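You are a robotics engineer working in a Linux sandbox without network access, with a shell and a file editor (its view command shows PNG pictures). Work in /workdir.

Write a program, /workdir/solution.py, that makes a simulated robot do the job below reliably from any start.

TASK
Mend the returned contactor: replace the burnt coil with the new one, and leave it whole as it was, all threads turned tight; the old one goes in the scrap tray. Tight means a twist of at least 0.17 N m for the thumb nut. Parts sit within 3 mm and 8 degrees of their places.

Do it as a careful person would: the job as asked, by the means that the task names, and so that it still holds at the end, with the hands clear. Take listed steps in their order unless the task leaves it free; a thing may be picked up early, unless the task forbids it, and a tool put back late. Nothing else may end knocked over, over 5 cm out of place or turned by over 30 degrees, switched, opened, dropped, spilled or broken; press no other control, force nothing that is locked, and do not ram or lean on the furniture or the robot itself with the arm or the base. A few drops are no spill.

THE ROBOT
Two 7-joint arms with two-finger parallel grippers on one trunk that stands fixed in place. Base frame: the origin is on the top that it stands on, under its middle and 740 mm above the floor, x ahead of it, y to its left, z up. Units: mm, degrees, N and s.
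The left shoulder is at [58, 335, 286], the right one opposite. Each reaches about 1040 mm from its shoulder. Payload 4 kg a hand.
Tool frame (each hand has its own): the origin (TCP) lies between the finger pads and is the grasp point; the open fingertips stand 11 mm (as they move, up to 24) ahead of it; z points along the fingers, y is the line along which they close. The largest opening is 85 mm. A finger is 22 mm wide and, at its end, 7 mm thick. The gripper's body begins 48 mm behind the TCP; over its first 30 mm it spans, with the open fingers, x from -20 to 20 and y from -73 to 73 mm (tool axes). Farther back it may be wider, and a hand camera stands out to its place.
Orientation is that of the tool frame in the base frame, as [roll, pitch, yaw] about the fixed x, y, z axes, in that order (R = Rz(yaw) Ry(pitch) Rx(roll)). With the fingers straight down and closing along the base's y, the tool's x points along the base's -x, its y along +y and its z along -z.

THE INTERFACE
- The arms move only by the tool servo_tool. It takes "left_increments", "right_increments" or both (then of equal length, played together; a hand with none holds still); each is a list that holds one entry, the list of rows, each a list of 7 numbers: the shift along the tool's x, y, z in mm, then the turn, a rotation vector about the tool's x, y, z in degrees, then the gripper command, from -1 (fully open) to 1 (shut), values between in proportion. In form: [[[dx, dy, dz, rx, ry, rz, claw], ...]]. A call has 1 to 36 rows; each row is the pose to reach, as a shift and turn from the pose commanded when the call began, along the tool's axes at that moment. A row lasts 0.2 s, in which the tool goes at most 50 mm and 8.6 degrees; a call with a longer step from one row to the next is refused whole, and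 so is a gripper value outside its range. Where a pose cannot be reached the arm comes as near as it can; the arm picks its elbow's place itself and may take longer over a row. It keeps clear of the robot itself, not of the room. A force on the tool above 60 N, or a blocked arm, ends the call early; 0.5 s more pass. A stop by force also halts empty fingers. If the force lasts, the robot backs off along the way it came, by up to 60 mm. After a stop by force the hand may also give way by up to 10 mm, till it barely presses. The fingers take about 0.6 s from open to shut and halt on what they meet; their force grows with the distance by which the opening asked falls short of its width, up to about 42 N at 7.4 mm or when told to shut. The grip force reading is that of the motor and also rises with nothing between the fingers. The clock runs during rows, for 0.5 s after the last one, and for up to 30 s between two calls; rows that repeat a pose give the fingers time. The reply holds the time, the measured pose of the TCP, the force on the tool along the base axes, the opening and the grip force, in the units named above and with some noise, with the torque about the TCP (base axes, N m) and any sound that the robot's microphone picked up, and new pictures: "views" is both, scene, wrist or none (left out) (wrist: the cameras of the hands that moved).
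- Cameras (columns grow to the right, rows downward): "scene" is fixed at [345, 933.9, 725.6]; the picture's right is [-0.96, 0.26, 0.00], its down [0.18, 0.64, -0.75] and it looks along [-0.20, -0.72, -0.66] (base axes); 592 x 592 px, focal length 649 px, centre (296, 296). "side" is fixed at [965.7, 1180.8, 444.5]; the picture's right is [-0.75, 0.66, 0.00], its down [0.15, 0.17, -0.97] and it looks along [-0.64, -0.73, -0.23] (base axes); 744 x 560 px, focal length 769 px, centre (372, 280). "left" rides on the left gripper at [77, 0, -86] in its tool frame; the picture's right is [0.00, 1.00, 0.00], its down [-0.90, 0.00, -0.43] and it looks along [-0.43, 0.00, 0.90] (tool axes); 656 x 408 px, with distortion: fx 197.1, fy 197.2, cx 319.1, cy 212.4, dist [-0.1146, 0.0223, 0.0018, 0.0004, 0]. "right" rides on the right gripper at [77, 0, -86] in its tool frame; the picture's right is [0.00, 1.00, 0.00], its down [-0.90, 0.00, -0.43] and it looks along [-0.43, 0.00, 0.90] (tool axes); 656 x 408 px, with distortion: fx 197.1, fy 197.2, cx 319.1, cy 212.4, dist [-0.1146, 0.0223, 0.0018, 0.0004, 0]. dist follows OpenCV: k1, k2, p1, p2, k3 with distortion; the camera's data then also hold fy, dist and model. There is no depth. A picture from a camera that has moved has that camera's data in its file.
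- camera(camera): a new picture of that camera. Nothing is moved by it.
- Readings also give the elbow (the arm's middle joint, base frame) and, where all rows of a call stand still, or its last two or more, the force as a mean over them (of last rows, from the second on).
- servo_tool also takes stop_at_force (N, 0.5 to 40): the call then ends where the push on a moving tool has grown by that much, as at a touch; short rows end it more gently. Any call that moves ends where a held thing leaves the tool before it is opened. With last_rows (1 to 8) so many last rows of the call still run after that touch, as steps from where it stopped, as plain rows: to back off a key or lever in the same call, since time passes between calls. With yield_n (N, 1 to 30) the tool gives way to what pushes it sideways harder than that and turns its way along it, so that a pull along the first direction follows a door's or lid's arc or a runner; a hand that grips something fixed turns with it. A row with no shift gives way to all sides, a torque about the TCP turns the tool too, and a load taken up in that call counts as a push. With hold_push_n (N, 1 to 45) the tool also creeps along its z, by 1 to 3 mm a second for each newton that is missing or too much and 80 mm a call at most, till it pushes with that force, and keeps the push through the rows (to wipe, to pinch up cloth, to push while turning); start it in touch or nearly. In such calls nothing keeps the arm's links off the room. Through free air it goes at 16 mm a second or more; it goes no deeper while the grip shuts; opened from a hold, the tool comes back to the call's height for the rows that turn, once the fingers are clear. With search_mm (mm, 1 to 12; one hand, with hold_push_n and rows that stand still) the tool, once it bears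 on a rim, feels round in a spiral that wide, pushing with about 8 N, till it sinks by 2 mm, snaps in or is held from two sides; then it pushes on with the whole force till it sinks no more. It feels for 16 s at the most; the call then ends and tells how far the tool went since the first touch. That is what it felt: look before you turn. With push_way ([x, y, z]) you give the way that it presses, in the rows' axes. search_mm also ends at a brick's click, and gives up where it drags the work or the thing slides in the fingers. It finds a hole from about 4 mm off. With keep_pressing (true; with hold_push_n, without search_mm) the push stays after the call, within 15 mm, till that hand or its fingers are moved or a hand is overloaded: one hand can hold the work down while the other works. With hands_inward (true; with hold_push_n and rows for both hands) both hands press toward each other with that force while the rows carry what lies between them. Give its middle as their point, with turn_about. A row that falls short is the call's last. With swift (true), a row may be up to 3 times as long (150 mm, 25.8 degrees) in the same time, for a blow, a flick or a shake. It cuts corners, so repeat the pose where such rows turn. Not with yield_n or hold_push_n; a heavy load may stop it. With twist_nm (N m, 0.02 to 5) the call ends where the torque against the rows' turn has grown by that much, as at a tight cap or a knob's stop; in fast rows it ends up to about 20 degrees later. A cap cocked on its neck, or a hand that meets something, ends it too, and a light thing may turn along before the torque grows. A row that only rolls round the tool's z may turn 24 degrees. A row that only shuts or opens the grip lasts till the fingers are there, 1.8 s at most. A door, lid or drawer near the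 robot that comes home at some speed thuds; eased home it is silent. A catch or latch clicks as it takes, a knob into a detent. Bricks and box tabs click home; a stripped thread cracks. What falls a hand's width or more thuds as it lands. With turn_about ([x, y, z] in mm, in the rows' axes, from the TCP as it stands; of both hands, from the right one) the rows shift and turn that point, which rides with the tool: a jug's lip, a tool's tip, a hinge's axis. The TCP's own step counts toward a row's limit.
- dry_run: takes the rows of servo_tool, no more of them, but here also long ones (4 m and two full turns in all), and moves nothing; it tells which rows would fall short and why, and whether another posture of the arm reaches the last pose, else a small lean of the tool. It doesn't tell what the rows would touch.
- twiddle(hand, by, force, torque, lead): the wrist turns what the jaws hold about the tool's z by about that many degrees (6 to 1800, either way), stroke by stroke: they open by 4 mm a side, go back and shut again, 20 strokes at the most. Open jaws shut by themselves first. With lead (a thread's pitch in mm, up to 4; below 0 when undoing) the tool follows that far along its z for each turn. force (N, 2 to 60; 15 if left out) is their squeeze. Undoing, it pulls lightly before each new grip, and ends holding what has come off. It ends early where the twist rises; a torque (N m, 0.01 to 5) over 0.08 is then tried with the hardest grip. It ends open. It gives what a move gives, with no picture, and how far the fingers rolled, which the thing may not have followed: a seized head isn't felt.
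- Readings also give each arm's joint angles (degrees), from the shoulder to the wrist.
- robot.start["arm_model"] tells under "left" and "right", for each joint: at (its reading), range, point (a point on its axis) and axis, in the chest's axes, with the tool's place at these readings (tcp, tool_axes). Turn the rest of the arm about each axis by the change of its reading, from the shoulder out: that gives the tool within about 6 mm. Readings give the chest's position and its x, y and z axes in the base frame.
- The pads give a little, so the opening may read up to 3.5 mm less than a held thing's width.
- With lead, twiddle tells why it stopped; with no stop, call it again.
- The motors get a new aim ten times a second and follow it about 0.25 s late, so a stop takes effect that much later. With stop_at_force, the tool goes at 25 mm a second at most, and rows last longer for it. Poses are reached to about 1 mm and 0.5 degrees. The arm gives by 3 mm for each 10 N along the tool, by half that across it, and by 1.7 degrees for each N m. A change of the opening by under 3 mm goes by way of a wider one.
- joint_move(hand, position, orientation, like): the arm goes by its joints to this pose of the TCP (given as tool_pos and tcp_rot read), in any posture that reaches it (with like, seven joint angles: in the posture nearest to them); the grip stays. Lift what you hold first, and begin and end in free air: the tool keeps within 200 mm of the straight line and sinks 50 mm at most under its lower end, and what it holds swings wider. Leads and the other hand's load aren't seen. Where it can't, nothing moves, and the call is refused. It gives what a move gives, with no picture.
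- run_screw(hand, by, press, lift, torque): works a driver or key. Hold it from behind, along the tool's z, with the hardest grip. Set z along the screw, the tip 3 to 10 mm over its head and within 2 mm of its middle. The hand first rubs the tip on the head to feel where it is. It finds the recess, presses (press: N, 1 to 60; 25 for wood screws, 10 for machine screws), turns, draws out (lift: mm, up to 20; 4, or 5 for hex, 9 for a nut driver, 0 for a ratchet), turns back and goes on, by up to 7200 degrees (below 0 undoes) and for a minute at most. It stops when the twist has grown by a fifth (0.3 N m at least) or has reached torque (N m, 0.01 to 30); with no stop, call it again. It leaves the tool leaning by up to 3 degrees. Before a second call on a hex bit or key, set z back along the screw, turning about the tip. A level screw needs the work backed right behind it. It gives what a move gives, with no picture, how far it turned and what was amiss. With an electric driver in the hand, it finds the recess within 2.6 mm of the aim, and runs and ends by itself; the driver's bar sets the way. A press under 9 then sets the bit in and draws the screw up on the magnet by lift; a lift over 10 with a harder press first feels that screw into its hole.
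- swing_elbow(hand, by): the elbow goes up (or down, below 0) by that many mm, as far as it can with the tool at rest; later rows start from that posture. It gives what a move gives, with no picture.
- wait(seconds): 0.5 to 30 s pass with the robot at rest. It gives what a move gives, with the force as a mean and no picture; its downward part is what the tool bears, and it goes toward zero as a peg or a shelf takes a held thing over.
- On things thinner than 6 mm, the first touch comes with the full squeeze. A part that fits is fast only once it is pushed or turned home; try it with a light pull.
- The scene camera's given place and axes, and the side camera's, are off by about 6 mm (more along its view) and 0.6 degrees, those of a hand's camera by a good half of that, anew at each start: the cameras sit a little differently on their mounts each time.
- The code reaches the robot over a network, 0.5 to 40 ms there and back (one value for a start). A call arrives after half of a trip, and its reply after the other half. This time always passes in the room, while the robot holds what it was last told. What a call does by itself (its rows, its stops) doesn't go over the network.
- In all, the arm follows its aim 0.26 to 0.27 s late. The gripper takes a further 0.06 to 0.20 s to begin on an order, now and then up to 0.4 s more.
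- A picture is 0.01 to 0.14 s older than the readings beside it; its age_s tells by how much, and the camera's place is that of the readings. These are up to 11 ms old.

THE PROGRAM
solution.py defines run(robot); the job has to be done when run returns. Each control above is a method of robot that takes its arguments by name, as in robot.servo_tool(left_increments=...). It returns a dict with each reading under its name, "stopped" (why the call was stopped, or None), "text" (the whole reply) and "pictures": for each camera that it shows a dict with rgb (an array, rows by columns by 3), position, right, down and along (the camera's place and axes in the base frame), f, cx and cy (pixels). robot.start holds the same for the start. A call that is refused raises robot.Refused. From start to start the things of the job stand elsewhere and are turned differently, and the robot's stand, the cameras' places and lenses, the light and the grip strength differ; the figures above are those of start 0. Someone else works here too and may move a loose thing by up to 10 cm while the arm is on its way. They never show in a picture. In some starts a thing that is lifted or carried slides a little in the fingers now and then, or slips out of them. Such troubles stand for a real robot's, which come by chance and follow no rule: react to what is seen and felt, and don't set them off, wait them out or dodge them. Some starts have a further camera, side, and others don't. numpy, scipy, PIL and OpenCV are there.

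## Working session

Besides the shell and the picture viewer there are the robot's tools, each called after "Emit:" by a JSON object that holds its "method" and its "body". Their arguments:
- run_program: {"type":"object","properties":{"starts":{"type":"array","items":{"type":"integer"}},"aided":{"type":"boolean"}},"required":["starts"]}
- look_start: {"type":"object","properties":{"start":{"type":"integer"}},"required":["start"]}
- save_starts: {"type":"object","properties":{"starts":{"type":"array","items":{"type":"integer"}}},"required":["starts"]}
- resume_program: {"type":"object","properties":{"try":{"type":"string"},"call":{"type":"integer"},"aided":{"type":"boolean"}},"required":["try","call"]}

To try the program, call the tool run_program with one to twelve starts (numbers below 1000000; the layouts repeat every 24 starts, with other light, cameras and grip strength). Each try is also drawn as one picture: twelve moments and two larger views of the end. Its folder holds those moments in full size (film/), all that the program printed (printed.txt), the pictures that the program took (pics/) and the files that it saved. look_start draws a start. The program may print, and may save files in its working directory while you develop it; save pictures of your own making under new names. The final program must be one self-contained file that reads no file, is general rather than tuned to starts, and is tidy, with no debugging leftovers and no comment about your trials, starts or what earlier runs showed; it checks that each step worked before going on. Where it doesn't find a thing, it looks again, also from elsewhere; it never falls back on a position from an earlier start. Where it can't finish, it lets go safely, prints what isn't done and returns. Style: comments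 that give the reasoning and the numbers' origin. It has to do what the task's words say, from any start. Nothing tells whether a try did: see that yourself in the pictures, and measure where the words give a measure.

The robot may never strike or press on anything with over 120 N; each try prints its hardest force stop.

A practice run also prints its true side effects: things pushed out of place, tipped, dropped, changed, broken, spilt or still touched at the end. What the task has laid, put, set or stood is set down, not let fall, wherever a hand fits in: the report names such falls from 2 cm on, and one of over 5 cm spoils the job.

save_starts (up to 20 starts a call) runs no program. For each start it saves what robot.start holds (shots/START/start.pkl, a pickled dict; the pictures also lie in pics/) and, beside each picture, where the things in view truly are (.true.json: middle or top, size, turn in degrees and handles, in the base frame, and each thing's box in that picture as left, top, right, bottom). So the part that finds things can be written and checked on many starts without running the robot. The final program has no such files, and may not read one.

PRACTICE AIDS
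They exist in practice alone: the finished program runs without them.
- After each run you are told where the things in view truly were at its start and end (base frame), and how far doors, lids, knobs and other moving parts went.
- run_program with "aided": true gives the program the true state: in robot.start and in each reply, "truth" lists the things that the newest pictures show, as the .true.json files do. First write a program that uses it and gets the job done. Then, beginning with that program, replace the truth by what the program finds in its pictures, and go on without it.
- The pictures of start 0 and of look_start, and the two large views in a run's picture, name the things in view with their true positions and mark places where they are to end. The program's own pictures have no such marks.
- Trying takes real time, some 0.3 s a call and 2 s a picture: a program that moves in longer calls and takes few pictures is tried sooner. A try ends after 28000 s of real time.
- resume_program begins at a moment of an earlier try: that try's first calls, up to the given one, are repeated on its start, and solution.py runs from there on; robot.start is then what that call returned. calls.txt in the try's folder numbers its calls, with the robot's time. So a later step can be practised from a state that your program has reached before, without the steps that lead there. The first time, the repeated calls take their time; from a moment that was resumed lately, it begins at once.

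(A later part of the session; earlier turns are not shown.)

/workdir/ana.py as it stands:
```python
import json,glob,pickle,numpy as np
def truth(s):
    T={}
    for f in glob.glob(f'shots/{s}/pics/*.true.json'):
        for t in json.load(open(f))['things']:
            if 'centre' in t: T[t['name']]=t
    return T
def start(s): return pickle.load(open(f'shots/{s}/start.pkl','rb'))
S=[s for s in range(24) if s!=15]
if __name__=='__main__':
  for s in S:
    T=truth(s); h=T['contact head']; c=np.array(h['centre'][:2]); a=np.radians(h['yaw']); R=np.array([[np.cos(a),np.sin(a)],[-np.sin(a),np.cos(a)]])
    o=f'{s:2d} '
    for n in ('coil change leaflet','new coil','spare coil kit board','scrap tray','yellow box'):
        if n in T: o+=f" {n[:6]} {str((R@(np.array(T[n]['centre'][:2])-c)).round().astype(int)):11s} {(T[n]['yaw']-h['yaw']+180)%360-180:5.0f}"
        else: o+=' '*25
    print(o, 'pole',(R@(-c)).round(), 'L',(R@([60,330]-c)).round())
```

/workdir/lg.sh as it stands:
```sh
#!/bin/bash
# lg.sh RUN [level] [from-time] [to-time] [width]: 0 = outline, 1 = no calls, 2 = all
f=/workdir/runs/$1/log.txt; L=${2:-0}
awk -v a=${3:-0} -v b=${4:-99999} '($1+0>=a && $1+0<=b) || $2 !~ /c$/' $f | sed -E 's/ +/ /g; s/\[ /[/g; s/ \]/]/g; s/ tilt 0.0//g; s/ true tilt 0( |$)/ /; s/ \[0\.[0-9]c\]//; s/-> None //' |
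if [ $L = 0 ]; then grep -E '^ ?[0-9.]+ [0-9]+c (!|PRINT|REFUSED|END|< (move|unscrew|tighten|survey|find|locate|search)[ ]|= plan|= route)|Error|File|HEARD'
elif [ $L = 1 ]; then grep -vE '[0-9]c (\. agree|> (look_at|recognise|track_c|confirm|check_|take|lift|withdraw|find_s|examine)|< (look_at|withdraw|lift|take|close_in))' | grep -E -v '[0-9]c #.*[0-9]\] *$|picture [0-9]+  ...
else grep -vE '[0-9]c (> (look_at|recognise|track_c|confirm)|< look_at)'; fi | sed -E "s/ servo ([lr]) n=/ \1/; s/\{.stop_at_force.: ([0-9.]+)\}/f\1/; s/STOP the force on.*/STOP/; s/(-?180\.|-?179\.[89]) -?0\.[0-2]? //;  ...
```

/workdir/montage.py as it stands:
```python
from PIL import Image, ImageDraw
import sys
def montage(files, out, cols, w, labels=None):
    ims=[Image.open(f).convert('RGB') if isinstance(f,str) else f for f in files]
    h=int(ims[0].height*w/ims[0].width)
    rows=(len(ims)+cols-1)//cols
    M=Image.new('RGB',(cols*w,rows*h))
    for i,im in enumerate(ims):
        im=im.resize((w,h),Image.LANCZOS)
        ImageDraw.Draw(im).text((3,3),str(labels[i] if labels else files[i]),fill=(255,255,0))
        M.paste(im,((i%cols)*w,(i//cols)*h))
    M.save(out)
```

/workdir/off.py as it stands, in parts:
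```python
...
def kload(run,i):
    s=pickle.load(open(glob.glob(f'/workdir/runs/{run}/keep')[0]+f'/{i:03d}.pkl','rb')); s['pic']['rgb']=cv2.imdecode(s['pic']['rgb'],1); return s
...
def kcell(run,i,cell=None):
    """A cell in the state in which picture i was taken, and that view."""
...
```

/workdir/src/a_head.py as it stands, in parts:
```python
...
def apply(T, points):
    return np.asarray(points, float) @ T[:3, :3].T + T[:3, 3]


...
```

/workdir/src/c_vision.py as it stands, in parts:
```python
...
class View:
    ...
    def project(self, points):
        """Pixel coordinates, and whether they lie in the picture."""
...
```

View /workdir/pics/m.png

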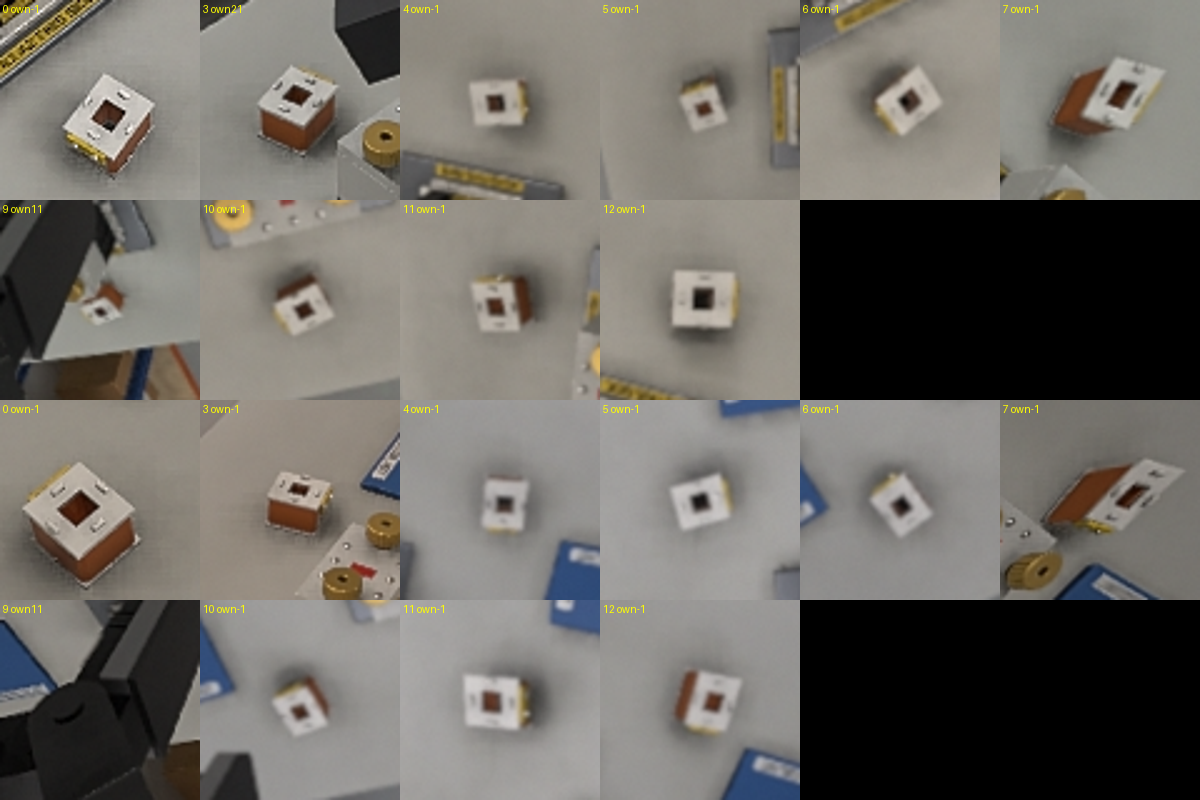

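```bash
cd /workdir; ./lg.sh 028_start21 0 400 800 250 | cut -c1-260
```

```text
 400.6 26c < move armature: c=[199.4 -4.3 21.1] yaw -90.8 | err [0.4 -0.3 0.1] dyaw -0.8 [1.0c]
 420.2 27c < find scrap tray: c=[91. -147.5 15.] yaw 85.2 | err [-1. 0.5 -0.] dyaw -179.8
 420.2 27c = plan(burnt coil, tray, None) -> Step(Grasp(right at [0. -1.5 33.] y=[0. 1. 0.] z=[0. 0. -1.] w=45.0 o=67) -> [92. -135.1 7.7] yaw -120.1 tilt 12.0 last=True) burnt coil: c=[139.1 175.3 40.5] yaw -90.6 | err [0.1 0.3 -0.5] dyaw 0.4
 452.5 28c < move burnt coil: c=[94. -131.3 19.5] yaw -119.9 | err [1. 0.7 -0.5] dyaw 0.1 [1.4c]
 452.5 28c = plan(new coil, seat, None) -> Step(Grasp(left at [0. 6.2 26.3] y=[1. 0. 0.] z=[0. -0.5 -0.9] w=36.0 o=58) -> [241.3 316.1 0.1] yaw -30.3 last=False) new coil: c=[153.2 370.4 15.5] yaw -68.8 | err [0.2 -0.6 -0.5] dyaw -0.8
 460.1 29c ! confirm Mishap the new coil is not where it was
 460.1 29c ! close_in Mishap the new coil is not where it was
 460.1 29c ! move Mishap the new coil is not where it was
 460.1 29c PRINT Trying again: the new coil is not where it was.
 533.8 37c < search new coil: c=[175.9 305.2 15.5] yaw -70.4 | err [-0.1 0.2 -0.5] dyaw 0.6 [3.4c]
 533.8 37c < locate new coil: c=[175.9 305.2 15.5] yaw -70.4 | err [-0.1 0.2 -0.5] dyaw 0.6 [8.2c]
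 533.8 37c = plan(new coil, seat, None) -> Step(Grasp(right at [0. -1.5 33.] y=[0. 1. 0.] z=[-0.1 0. -1.] w=45.0 o=67) -> [140. 175.6 25.] yaw -90.8 last=True) new coil: c=[175.9 305.2 15.5] yaw -70.4 | err [-0.1 0.2 -0.5] dyaw 0.6
 541.8 37c ! close_in NoWay the right arm fell short of a pose
 541.8 37c ! move NoWay the right arm fell short of a pose
 541.8 37c PRINT Trying again: the right arm fell short of a pose.
 544.6 37c = plan(new coil, seat, None) -> Step(Grasp(right at [0. -1.5 33.] y=[0. 1. 0.] z=[-0.1 0. -1.] w=45.0 o=67) -> [140. 175.6 25.] yaw -90.8 last=True) new coil: c=[175.9 305.2 15.5] yaw -70.4 | err [-0.1 0.2 -0.5] dyaw 0.6
 545.9 38c ! close_in NoWay the right arm fell short of a pose
 545.9 38c ! move NoWay the right arm fell short of a pose
 545.9 38c PRINT Trying again: the right arm fell short of a pose.
 561.1 38c = plan(new coil, seat, None) -> Step(Grasp(right at [0. -1.5 33.] y=[0. 1. 0.] z=[-0.1 0. -1.] w=45.0 o=67) -> [140. 175.6 25.] yaw -90.8 last=True) new coil: c=[175.9 305.2 15.5] yaw -70.4 | err [-0.1 0.2 -0.5] dyaw 0.6
 579.1 38c ! close_in NoWay the right arm fell short of a pose
 579.1 38c ! move NoWay the right arm fell short of a pose
 579.1 38c PRINT Trying again: the right arm fell short of a pose.
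 586.3 39c = plan(new coil, seat, None) -> Step(Grasp(right at [0. -1.5 33.] y=[0. -1. 0.] z=[0. 0. -1.] w=45.0 o=67) -> [241.8 315.6 0.1] yaw -60.3 last=False) new coil: c=[175.6 305.2 15.5] yaw -71.1 | err [-0.4 0.2 -0.5] dyaw -0.1
 612.1 40c = plan(new coil, seat, None) -> Step(Grasp(right at [0. -1.5 33.] y=[0. 1. 0.] z=[0. 0. -1.] w=45.0 o=67) -> [140. 175.6 25.] yaw -90.8 last=True) new coil: c=[240.9 315.3 15.5] yaw -60.2 | err [-0.1 0.3 -0.5] dyaw -0.2
 629.9 40c #260 r15 [-114.6 -183.6 -82.4 0.1 -0.1 30.6] -> [209. 263. 169.9] [111.] F [-0.4 -0.4 0.1] T 0.02 w 33.1 0.1 q [-8 59 73 32] el26 STOP stopped in row 10 (right hand): the held thing lef HEARD thud
 629.9 40c ! insert Mishap a part slipped out of the fingers
 629.9 40c ! move Mishap a part slipped out of the fingers
 629.9 40c PRINT Trying again: a part slipped out of the fingers.
 679.5 48c < search new coil: c=[105.3 272.2 28.3] yaw -144.5 tilt 76.6 | err [-0.1 0.5 -0.4] dyaw -0.5 true tilt 76 [2.9c]
 679.5 48c < locate new coil: c=[105.3 272.2 28.3] yaw -144.5 tilt 76.6 | err [-0.1 0.5 -0.4] dyaw -0.5 true tilt 76 [8.2c]
 679.5 48c = plan(new coil, seat, None) new coil: c=[105.3 272.2 28.3] yaw -144.5 tilt 76.6 | err [-0.1 0.5 -0.4] dyaw -0.5 true tilt 76
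 679.5 48c ! move Mishap there is no way to move the new coil
 679.5 48c PRINT Trying again: there is no way to move the new coil.
 692.6 50c < locate new coil: c=[104.9 272.4 28.3] yaw -144.3 tilt 76.6 | err [-0.5 0.6 -0.5] dyaw -0.3 true tilt 76 [1.5c]
 692.6 50c = plan(new coil, seat, None) new coil: c=[104.9 272.4 28.3] yaw -144.3 tilt 76.6 | err [-0.5 0.6 -0.5] dyaw -0.3 true tilt 76
 692.6 50c ! move Mishap there is no way to move the new coil
 692.6 50c PRINT Trying again: there is no way to move the new coil.
 708.4 51c < locate new coil: c=[105.4 272.4 28.4] yaw -144.4 tilt 76.8 | err [-0. 0.6 -0.4] dyaw -0.4 true tilt 76 [1.5c]
 708.4 52c = plan(new coil, seat, None) new coil: c=[105.4 272.4 28.4] yaw -144.4 tilt 76.8 | err [-0. 0.6 -0.4] dyaw -0.4 true tilt 76
 708.4 52c ! move Mishap there is no way to move the new coil
 708.4 52c PRINT Trying again: there is no way to move the new coil.
 719.9 53c < locate new coil: c=[105.1 272.1 28.6] yaw -144.5 tilt 77.2 | err [-0.3 0.3 -0.2] dyaw -0.5 true tilt 76 [1.5c]
 719.9 53c = plan(new coil, seat, None) new coil: c=[105.1 272.1 28.6] yaw -144.5 tilt 77.2 | err [-0.3 0.3 -0.2] dyaw -0.5 true tilt 76
 719.9 53c ! move Mishap there is no way to move the new coil
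 719.9 53c PRINT Trying again: there is no way to move the new coil.
 735.5 55c < locate new coil: c=[105.3 272.3 28.3] yaw -144.1 tilt 77.2 | err [-0.1 0.6 -0.5] dyaw -0.1 true tilt 76 [1.5c]
 735.5 55c = plan(new coil, seat, None) new coil: c=[105.3 272.3 28.3] yaw -144.1 tilt 77.2 | err [-0.1 0.6 -0.5] dyaw -0.1 true tilt 76
 735.5 55c ! move Mishap there is no way to move the new coil
 735.5 55c PRINT Trying again: there is no way to move the new coil.
 746.9 57c < locate new coil: c=[105.2 272.2 28.6] yaw -144.4 tilt 77.1 | err [-0.2 0.5 -0.2] dyaw -0.4 true tilt 76 [1.5c]
 746.9 57c = plan(new coil, seat, None) new coil: c=[105.2 272.2 28.6] yaw -144.4 tilt 77.1 | err [-0.2 0.5 -0.2] dyaw -0.4 true tilt 76
 746.9 57c ! move Mishap there is no way to move the new coil
 746.9 57c PRINT Trying again: there is no way to move the new coil.
 762.4 58c < locate new coil: c=[105. 272. 28.7] yaw -144.2 tilt 77.2 | err [-0.4 0.2 -0.1] dyaw -0.2 true tilt 76 [1.5c]
 762.4 58c = plan(new coil, seat, None) new coil: c=[105. 272. 28.7] yaw -144.2 tilt 77.2 | err [-0.4 0.2 -0.1] dyaw -0.2 true tilt 76
 762.4 58c ! move Mishap there is no way to move the new coil
 762.4 58c PRINT Trying again: there is no way to move the new coil.
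 766.0 58c PRINT Stopped: there is no way to move the new coil. Not done: fit the new coil; fit the armature; fit the head; put on and tighten a thumb nut; put on and tighten a thumb nut.
 770.2 58c END
```

View /workdir/runs/028_start21/film.png

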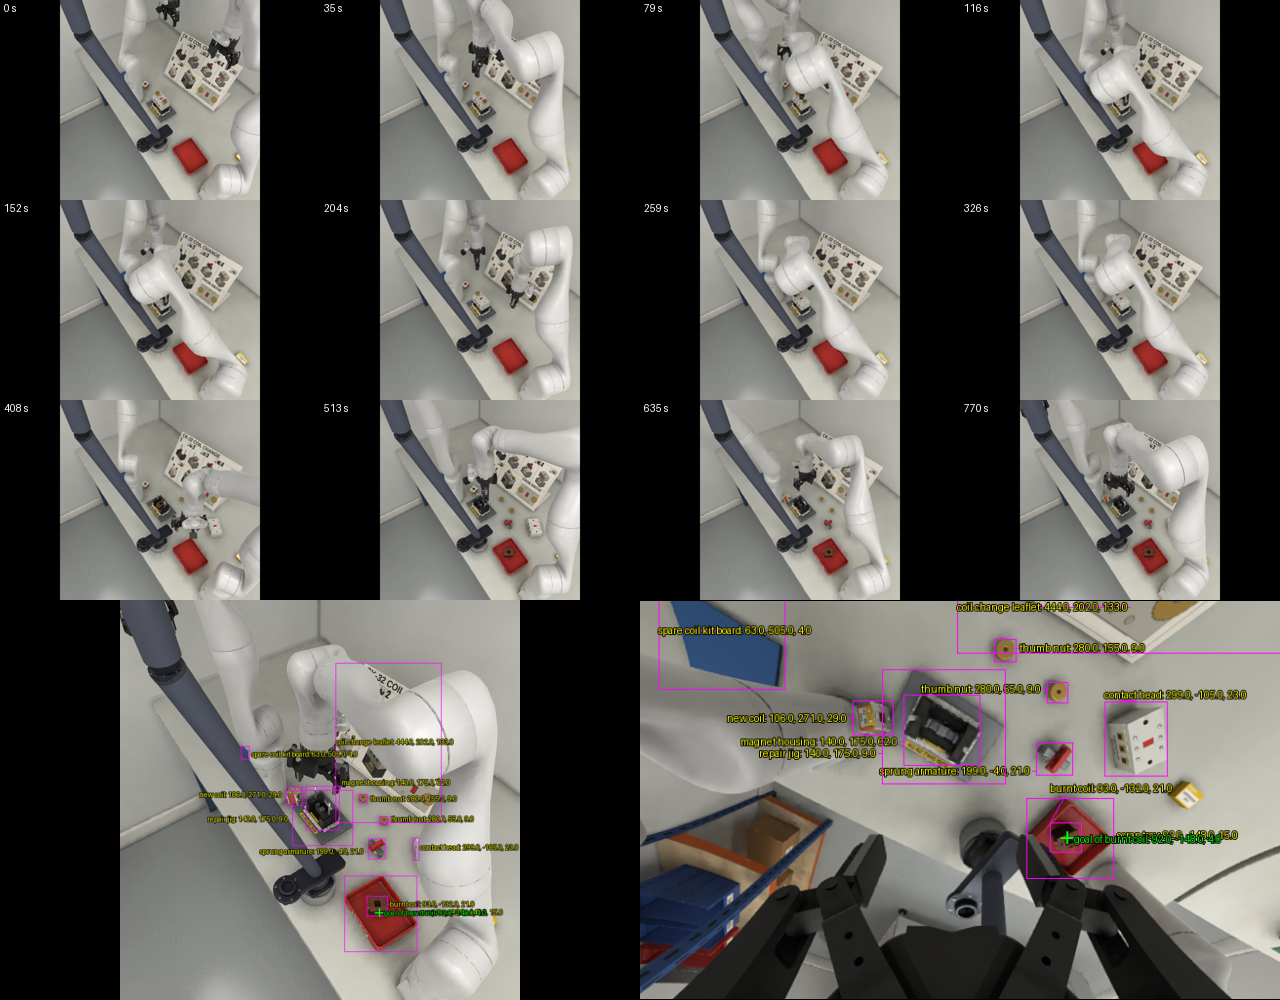

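```bash
cd /workdir; cat > t21.py <<'E'
from off import *
ims=[]
for run in ('028_start21','028_start2','028_start9'):
  for k in range(4):
    s=kload(run,k)
    if s['cam'] not in('scene','side'): continue
    cell,v=kcell(run,k); jig=kload(run,20)['poses'][0][1]
    im=v.rgb.copy()
    def line(a,b,col):
        P=apply(jig,np.linspace(a,b,200)); uv,ins=v.project(P)
        for q in uv[ins][::2]: cv2.circle(im,(int(q[0]),int(q[1])),1,col,-1)
    for x,col in ((-800,(255,0,0)),(-1000,(0,255,0)),(-1200,(0,0,255)),(-1400,(255,255,0))):
        for sg in (1,-1): line((sg*x,-1500,-740),(sg*x,560,-740),col)
    line((-800,560,0),(800,560,0),(255,0,255)); line((-800,-235,0),(800,-235,0),(255,0,255)); line((-800,-235,0),(-800,560,0),(255,0,255)); line((800,-235,0),(800,560,0),(255,0,255))
    c=Image.new('RGB',(744,592)); c.paste(Image.fromarray(im)); ims.append(c)
montage(ims,'pics/m.png',3,520,[str(i) for i in range(len(ims))])
E
python3 t21.py
```

```text
(no output)
```

View /workdir/pics/m.png

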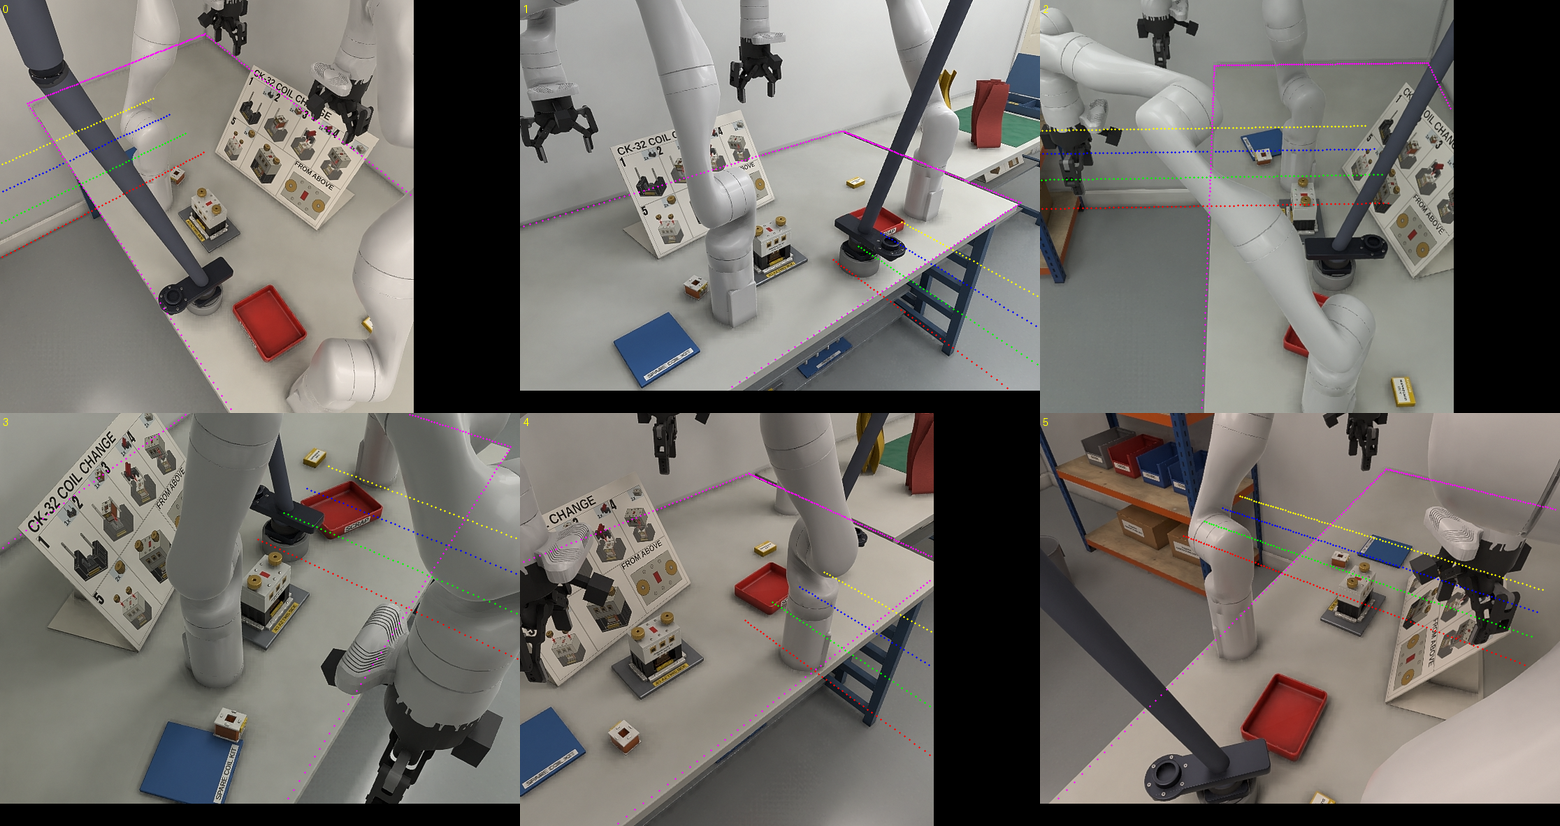

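```bash
cd /workdir; cat > t21.py <<'E'
from off import *
ims=[]
for run,ks in (('028_start9',range(4)),('028_start23',range(4)),('028_start2',(0,)),('028_start21',(3,))):
  for k in ks:
    s=kload(run,k)
    if s['cam'] not in('scene','side'): continue
    if run in('028_start9','028_start23') and s['cam']!='side': continue
    cell,v=kcell(run,k); jig=kload(run,20)['poses'][0][1]
    im=v.rgb.copy()
    def line(a,b,col):
        P=apply(jig,np.linspace(a,b,200)); uv,ins=v.project(P)
        for q in uv[ins][::2]: cv2.circle(im,(int(q[0]),int(q[1])),1,col,-1)
    for x,col in ((-800,(255,0,0)),(-600,(0,255,0)),(-400,(0,0,255)),(-200,(255,255,0))):
        line((x,-2000,-740),(x,-300,-740),col)
    for y,col in ((-400,(255,0,0)),(-600,(0,255,0)),(-800,(0,0,255)),(-1000,(255,255,0))):
        line((-800,y,-740),(0,y,-740),col)
    for x,col in ((1000,(0,255,0)),(1200,(0,0,255))): line((x,-200,0),(x,560,0),col)
    c=Image.new('RGB',(744,592)); c.paste(Image.fromarray(im)); ims.append(c)
montage(ims,'pics/m.png',2,640,[str(i) for i in range(len(ims))])
E
python3 t21.py
```

```text
(no output)
```

View /workdir/pics/m.png

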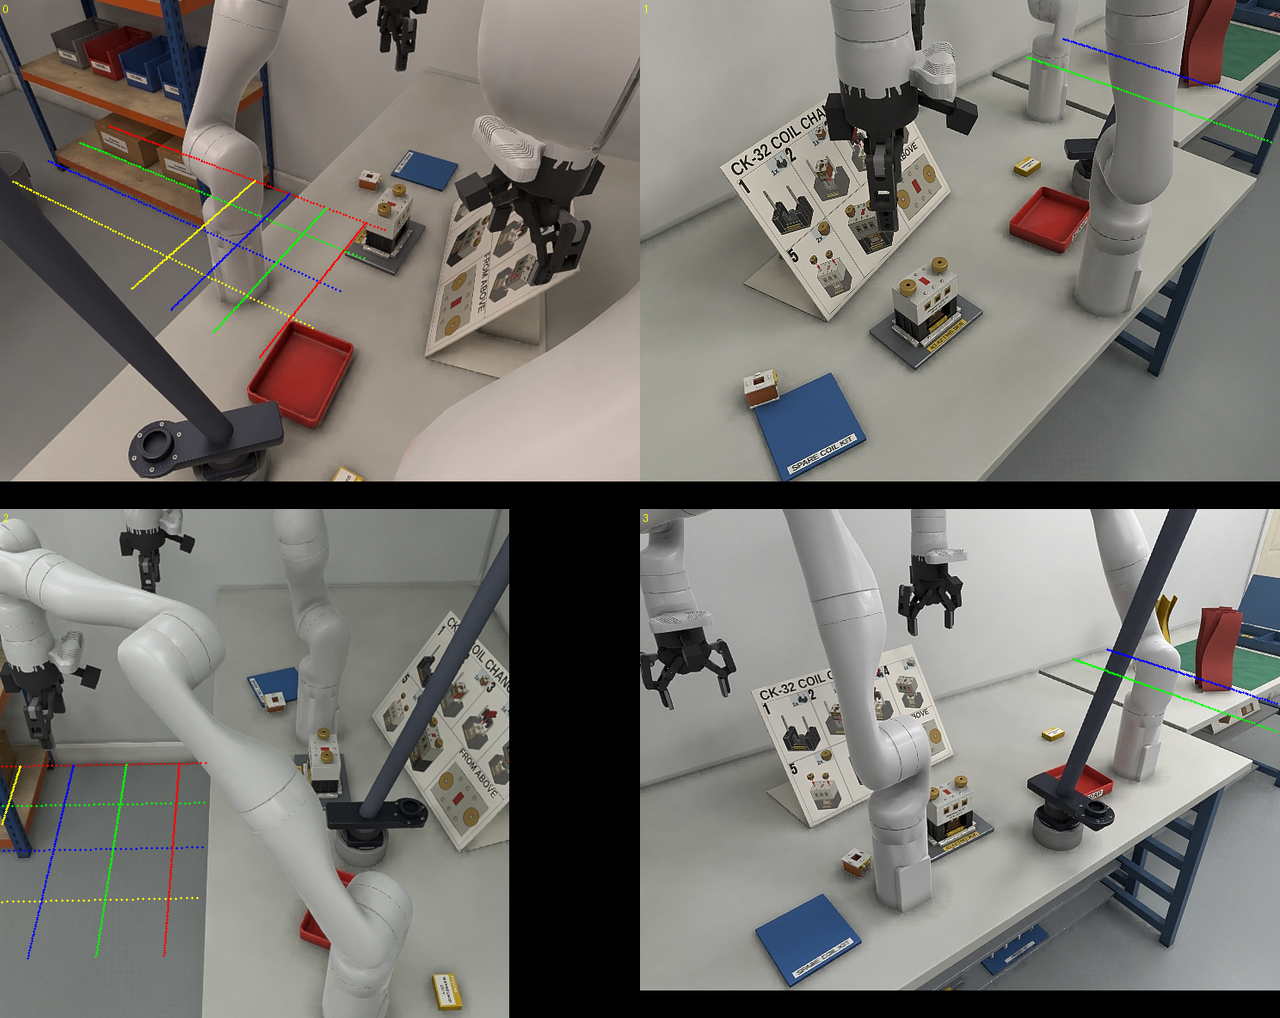

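```bash
cd /workdir; cat src/x_play.py; cat t17.py; grep -n "#26[0-9] \|#27[0-9] " runs/028_start21/log.txt | cut -c1-150; ./lg.sh 028_start21 2 533 587 200 | grep -v "agree\|recogn" | head -50
```

```text
def _exp(job):
    cell = job.cell; arm = cell.arms[0]
    goal = frame((364, 378, 200), down(-135)); arm.travel(goal); arm.raise_elbow(); arm.aim = arm.pose
    out = []
    def rec(tag):
        e = inv(arm.aim) @ arm.pose
        out.append((tag, (inv(goal) @ arm.aim)[:3, 3], e[:3, 3], rotvec(e[:3, :3]), arm.reading('joint angles')))
    def row(x=0, y=0, z=0, rx=0, ry=0, rz=0): return [x, y, z, rx, ry, rz, 85]
    for k in range(3):
        arm.send([row()] * 2); rec('still')
    for ax in 'yx':
        for s in [1] * 7 + [-1] * 9:
            arm.send([row(**{ax: 0.4 * s})]); rec(ax + '+-'[s < 0])
    for s in [1] * 6 + [-1] * 4:
        arm.send([row(z=2 * s)]); rec('z' + '+-'[s < 0])
    rng = np.random.default_rng(0)
    for amp, n in ((3, 12), (2, 20)):
        for k in range(5):
            d = rng.normal(size=3) * 8
            arm.send([row(*d)]); rec('jump')
            ph = np.arange(n) * np.pi / 2
            arm.send([row(a * np.cos(p), a * np.sin(p)) for p, a in zip(ph, np.linspace(amp, 0, n))]); rec('dither%d' % n)
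    for k in range(5):
        d = rng.normal(size=3) * 8
        arm.send([row(*d)]); rec('jump')
        arm.send([row(z=-8), row(z=-8), row(z=-4), row(z=-2), row()]); rec('fromabove')
        arm.send([row(z=z) for z in (2, 4, 6, 8)]); rec('on')
        arm.send([row(z=-8)]); rec('up')
    pickle.dump(out, open('play.pkl', 'wb'))
Job.tasks = lambda self: [('x', _exp, self)]
from off import *
def load(run):
    c,V=kviews(run,list(range(0,20))); c.overview=[v for v in V if v.tag.startswith('survey') or v.idx<4]
    c,v=kcell(run,kcount(run)-1,c); c.worker=c.arms[1]; c.easel.pose=c.leaflet.pose@frame(R=LEAFLET_LEAN.T); return c
if __name__=='__main__':
  for run,idx in (('023_start18',3),('025_start0',1)):
    c=load(run); P=Planner(c); part=c.parts[idx]
    if run=='025_start0':
        part.pose=frame((9,134,17.1),rot(180*X)); part.fitted=None
    t0=time.time(); S=P.spots(part); print(len(S[0]),time.time()-t0,[(*apply(inv(c.jig.pose),p)[:2].round().astype(int).tolist(),round(k)) for p,k in zip(*S)][:16])
    for _ in range(5):
        t0=time.time(); s=P.plan(part,'seat')
        if not s: print('none',time.time()-t0); break
        print(round(time.time()-t0,1),s.grasp.arm.name,'lean',angle_between((part.pose@s.grasp.pose)[:3,2],-Z).round(),angle_between((s.goal@s.grasp.pose)[:3,2],-Z).round(),s.goal[:3,3],s.goal[2,:3],s.last)
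        if s.last: break
        part.pose=resting(part,part.settled(s.goal[:3,:3]),apply(s.goal,part.shape.centre)*(1,1,0))
661: 629.9    40c     #260 servo r n=15 [-114.6 -183.6  -82.4    0.1   -0.1   30.6]  -> [209.  263.  169.9] [179.9  -0.2 111. ] F [-0.4 -0.4  0.1] T 0
666: 631.9    40c   #261 wait r n=0  {'seconds': 1.5} -> [209.9 263.1 169.7] [179.9  -0.2 111. ] F [ 0.2 -0.3 -0.4] T 0.01 w 33.1 0.0 q [-8 59 73 32] 
672: 633.3    40c         #262 servo r n=2 [0. 0. 0. 0. 0. 0.]  -> [209.8 263.1 169.7] [179.9  -0.2 111. ] F [0.3 0.4 0.9] T -0.03 w 85.1 0.1 q [-8 59
673: 635.3    40c         #263 servo r n=7 [-17.3   5.3  84.6   0.1  -0.2  21. ]  -> [220.4 249.4  86.1] [-179.9    0.2   90.1] F [ 0.6 -0.1 -0.1] T -
674: 635.3    40c         #264 picture 66 right
675: 639.9    40c         #265 servo r n=20 [67.4 18.7 -0.   0.   0.  60. ]  -> [238.1 317.6  85. ] [-180.     0.1   30.3] F [-0.6 -0.7 -0.8] T 0.03 w
676: 639.9    40c         #266 picture 67 right
677: 644.1    40c         #267 servo r n=18 [-99.9  98.1   0.    0.    0.   30. ]  -> [201.1 180.9  83.9] [179.9   0.1   0. ] F [-0.8  0.8 -0.3] T 0.0
678: 644.1    40c         #268 picture 68 right
708: 652.9    45c         #269 servo r n=15 [  37.5 -134.9 -135.     0.     0.    -0. ]  -> [241.7 314.8 219. ] [179.9   0.1   0. ] F [-0.7 -0.1  0.3]
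709: 652.9    45c         #270 picture 69 right
710: 657.7    45c         #271 servo r n=21 [ -30.   107.9    0.     0.     0.  -144. ]  -> [208.7 207.2 220.4] [179.9   0.2 144.5] F [ 0.2  0.  -0.3]
711: 659.6    45c         #272 servo r n=7 [ -9.8 -26.2  -0.    0.   -0.  -36. ]  -> [202.6 180.4 219.9] [ 180.     0.2 -180. ] F [-0.2 -0.4 -0.1] T 0
712: 659.6    45c         #273 picture 70 right
714: 659.6    45c       #274 picture 71 scene
718: 664.9    47c           #275 servo l n=17 [-300.2  322.5    1.4    0.4    0.3   60.1]  -> [-36.2 696.7 381. ] [-179.7   -0.1  105.2] F [0.9 0.  0.
719: 666.7    47c           #276 joint l n=0  {'position': [-36.2, 696.7, 381.0], 'orientation': [-179.7, -0.1, 105.2], 'like': [-105.0, 9.1, 0.0, 83.
720: 669.7    47c           #277 servo r n=12 [100.8  19.5  78.4   0.    0.    0. ]  -> [100.8 199.7 139.8] [ 180.     0.2 -180. ] F [ 0.1  0.4 -0.2] 
721: 669.7    47c           #278 picture 72 right
722: 672.9    47c           #279 servo r n=13 [  5.4 -69.8  45.    0.    0.   30. ]  -> [ 96.8 130.   95.9] [179.8   0.1 150.2] F [-0.7  0.7  0.1] T 0
 533.8 35c #208 r16 [131.8 -47.2 -0. 0. -0. 60.] -> [185.8 372.9 90.6] [179.7 -0.1 0.3] F [0.3 -0.6 0.2] T 0.04 w 85.4 0.0 q [10 20 88 -78] el6 
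 533.8 35c #209 picture 56 right
 533.8 37c < examine -> True new coil: c=[175.9 305.2 15.5] yaw -70.4 | err [-0.1 0.2 -0.5] dyaw 0.6 [1.8c]
 533.8 37c < search new coil: c=[175.9 305.2 15.5] yaw -70.4 | err [-0.1 0.2 -0.5] dyaw 0.6 [3.4c]
 533.8 37c < locate new coil: c=[175.9 305.2 15.5] yaw -70.4 | err [-0.1 0.2 -0.5] dyaw 0.6 [8.2c]
 533.8 37c = plan(new coil, seat, None) -> Step(Grasp(right at [0. -1.5 33.] y=[0. 1. 0.] z=[-0.1 0. -1.] w=45.0 o=67) -> [140. 175.6 25.] yaw -90.8 last=True) new coil: c=[175.9 305.2 15.5] yaw -70.4
 533.8 37c > close_in(new coil, Grasp(right at [0. -1.5 33.] y=[0. 1. 0.] z=[-0.1 0. -1.] w=45.0 o=67))
 536.6 37c #210 r2 [0. 0. 0.] -> [185.8 372.8 90.4] [179.7 -0.1 0.3] F [0.1 0.4 -0.4] T 0.01 w 67.1 0.0 q [10 20 88 -78] el6 
 539.1 37c #211 l9 [-49.9 189.3 0.9 0.2 -0.2 30.] -> [427.1 427.1 380.] [-179.7 0.2 15.1] F [1.6 0.5 -0.3] T -0.01 w 85.1 0.1 q [-14 83 88 -3] el19 
 541.8 37c #212 r19 [-9.5 74.3 -2.1 6.7 4.7 -109.4] -> [181.2 330.5 91.1] [-177.1 -2.5 62.8] F [-0.2 0.6 -0.1] T 0.02 w 67.1 0.1 q [-2 51 67 -16] el12 SHORT 
 541.8 37c ! close_in NoWay the right arm fell short of a pose
 541.8 37c ! move NoWay the right arm fell short of a pose
 541.8 37c PRINT Trying again: the right arm fell short of a pose.
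 541.8 37c > withdraw()
 543.9 37c #213 wait r n=0 {'seconds': 1.5} -> [181.1 330.5 90.7] [-177.1 -2.5 62.7] F [-0.7 0. 0.4] T -0.04 w 67.1 0.0 q [-2 51 67 -16] el12 
 544.6 37c #214 r4 [-0. -0. -30.] -> [180.9 330.5 91.9] [-177.1 -2.5 62.7] F [-0.6 0. -0.3] T -0.03 w 67.1 0.0 q [-2 51 67 -16] el13 SHORT 
 544.6 37c < withdraw -> None
 544.6 37c > move(new coil, seat)
 544.6 37c = plan(new coil, seat, None) -> Step(Grasp(right at [0. -1.5 33.] y=[0. 1. 0.] z=[-0.1 0. -1.] w=45.0 o=67) -> [140. 175.6 25.] yaw -90.8 last=True) new coil: c=[175.9 305.2 15.5] yaw -70.4
 544.6 37c > close_in(new coil, Grasp(right at [0. -1.5 33.] y=[0. 1. 0.] z=[-0.1 0. -1.] w=45.0 o=67))
 545.9 38c #215 r11 [-29.7 12.4 -2.6 1.1 3.1 -46.8] -> [180.9 330.5 91.8] [-177.1 -2.5 62.7] F [0.6 -0.1 0.2] T 0.0 w 67.1 0.0 q [-2 51 67 -16] el13 SHORT 
 545.9 38c ! close_in NoWay the right arm fell short of a pose
 545.9 38c ! move NoWay the right arm fell short of a pose
 545.9 38c PRINT Trying again: the right arm fell short of a pose.
 545.9 38c > withdraw()
 547.9 38c #216 wait r n=0 {'seconds': 1.5} -> [180.9 330.5 91.8] [-177.1 -2.5 62.7] F [-0.8 -0.2 -0.6] T 0.0 w 67.1 0.1 q [-2 51 67 -16] el13 
 552.3 38c #217 r4 [0. 0. -30.] -> [181.3 329.9 111.8] [-177.1 -2.5 62.7] F [-0.3 0.2 0.6] T -0.01 w 67.1 0.1 q [81 52 92 12] el186 SHORT 
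 555.1 38c #218 swing r n=0 {'by': 300} -> [181.8 329.7 112.1] [-177.1 -2.5 62.7] F [-1. 0.6 -0.9] T 0.04 w 67.1 0.0 q [19 51 71 -7] el38 SHORT 
 555.1 38c < withdraw -> None
 559.3 38c #219 r18 [-161.2 38.4 -277.5 -2.9 -2.5 -0.] -> [147.7 153.9 379.5] [62.5] F [0. 0. 0.8] T -0.01 w 67.1 0.1 q [22 62 94 -10] el33 
 561.1 38c #220 joint r n=0 {'position': [147.7, 153.9, 379.5], 'orientation': [-180.0, -0.2, 62.5], 'like': [79.6, 24.8, 0.0, 61.2, 0.0, 94.0, -16.8]} -> [147.7 153.7 379.7] [62.5] F [-0.1 0.6 -1.] T
 561.1 38c > move(new coil, seat)
 561.1 38c = plan(new coil, seat, None) -> Step(Grasp(right at [0. -1.5 33.] y=[0. 1. 0.] z=[-0.1 0. -1.] w=45.0 o=67) -> [140. 175.6 25.] yaw -90.8 last=True) new coil: c=[175.9 305.2 15.5] yaw -70.4
 561.1 38c > close_in(new coil, Grasp(right at [0. -1.5 33.] y=[0. 1. 0.] z=[-0.1 0. -1.] w=45.0 o=67))
 569.2 38c #221 l35 [-803.2 -248.6 4.1 -0.4 -0.3 -149.8] -> [-412. 462.5 377.7] [165.] F [-0.1 0.1 -0.6] T 0.0 w 85.1 0.0 q [47 63 97 15] el82 
 571.8 38c #222 joint l n=0 {'position': [-412.0, 462.5, 377.7], 'orientation': [180.0, 0.2, 165.0], 'like': [-165.0, 24.8, 0.0, 61.2, 0.0, 94.0, -0.0]} -> [-411.3 462.4 378.] [179.8 0.4 165.1] F [0.3
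 574.8 38c #223 r12 [142.4 -39.6 287.1 2.9 6.6 -47.] -> [177.7 299. 91.8] [179.7 -7. 109.7] F [-0.7 -0.4 -0.6] T 0.0 w 67.1 0.0 q [-12 66 56 27] el41 
 574.8 38c #224 picture 57 right
 574.8 38c < confirm -> 0.25 new coil: c=[175.6 305.2 15.5] yaw -71.1 | err [-0.4 0.2 -0.5] dyaw -0.1
 575.7 38c #225 r1 [0.1 -0.3 0. -0.1 -0. 0.6] -> [177.6 299. 92.] [179.7 -7. 109.1] F [0. 0.1 0.2] T 0.0 w 67.1 0.2 q [-12 66 56 26] el39 
 578.3 38c #226 r12 [-0.2 -0. 59.8 0.1 -0. 0.] f5 -> [176.5 304.3 50.2] [179.7 -7. 109.1] F [0.4 -0.7 0.3] T -0.01 w 67.1 0.0 q [-12 67 52 26] el41 SHORT 
 579.1 38c #227 swing r n=0 {'by': 300} -> [176.6 304.2 50.4] [179.7 -7. 109.1] F [0.2 -0.9 -0.1] T 0.02 w 67.1 0.0 q [-12 67 52 26] el41 SHORT 
 579.1 38c ! close_in NoWay the right arm fell short of a pose
 579.1 38c ! move NoWay the right arm fell short of a pose
 579.1 38c PRINT Trying again: the right arm fell short of a pose.
 579.1 38c > withdraw()
 581.1 38c #228 wait r n=0 {'seconds': 1.5} -> [176.6 304.2 50.4] [179.7 -7. 109.1] F [0. -1.6 0.2] T -0.03 w 67.1 0.1 q [-12 67 52 26] el41 
 582.5 38c #229 r4 [0. 0. -30.] -> [176.8 300.9 79.3] [179.7 -7. 109.1] F [0.6 -0.6 0.1] T 0.02 w 67.1 0.1 q [-12 66 55 26] el42 
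 583.8 38c #230 r4 [-0. 0. -30.] -> [178.7 297.8 109.9] [179.7 -7. 109.1] F [-0.9 0.5 0.] T 0.01 w 67.1 0.1 q [-13 66 58 26] el42 
 585.2 38c #231 r4 [0. 0. -30.] -> [180. 294.7 140.] [179.7 -7. 109.1] F [-0.8 0.3 -0.2] T 0.04 w 67.1 0.0 q [-13 64 62 26] el39 
```

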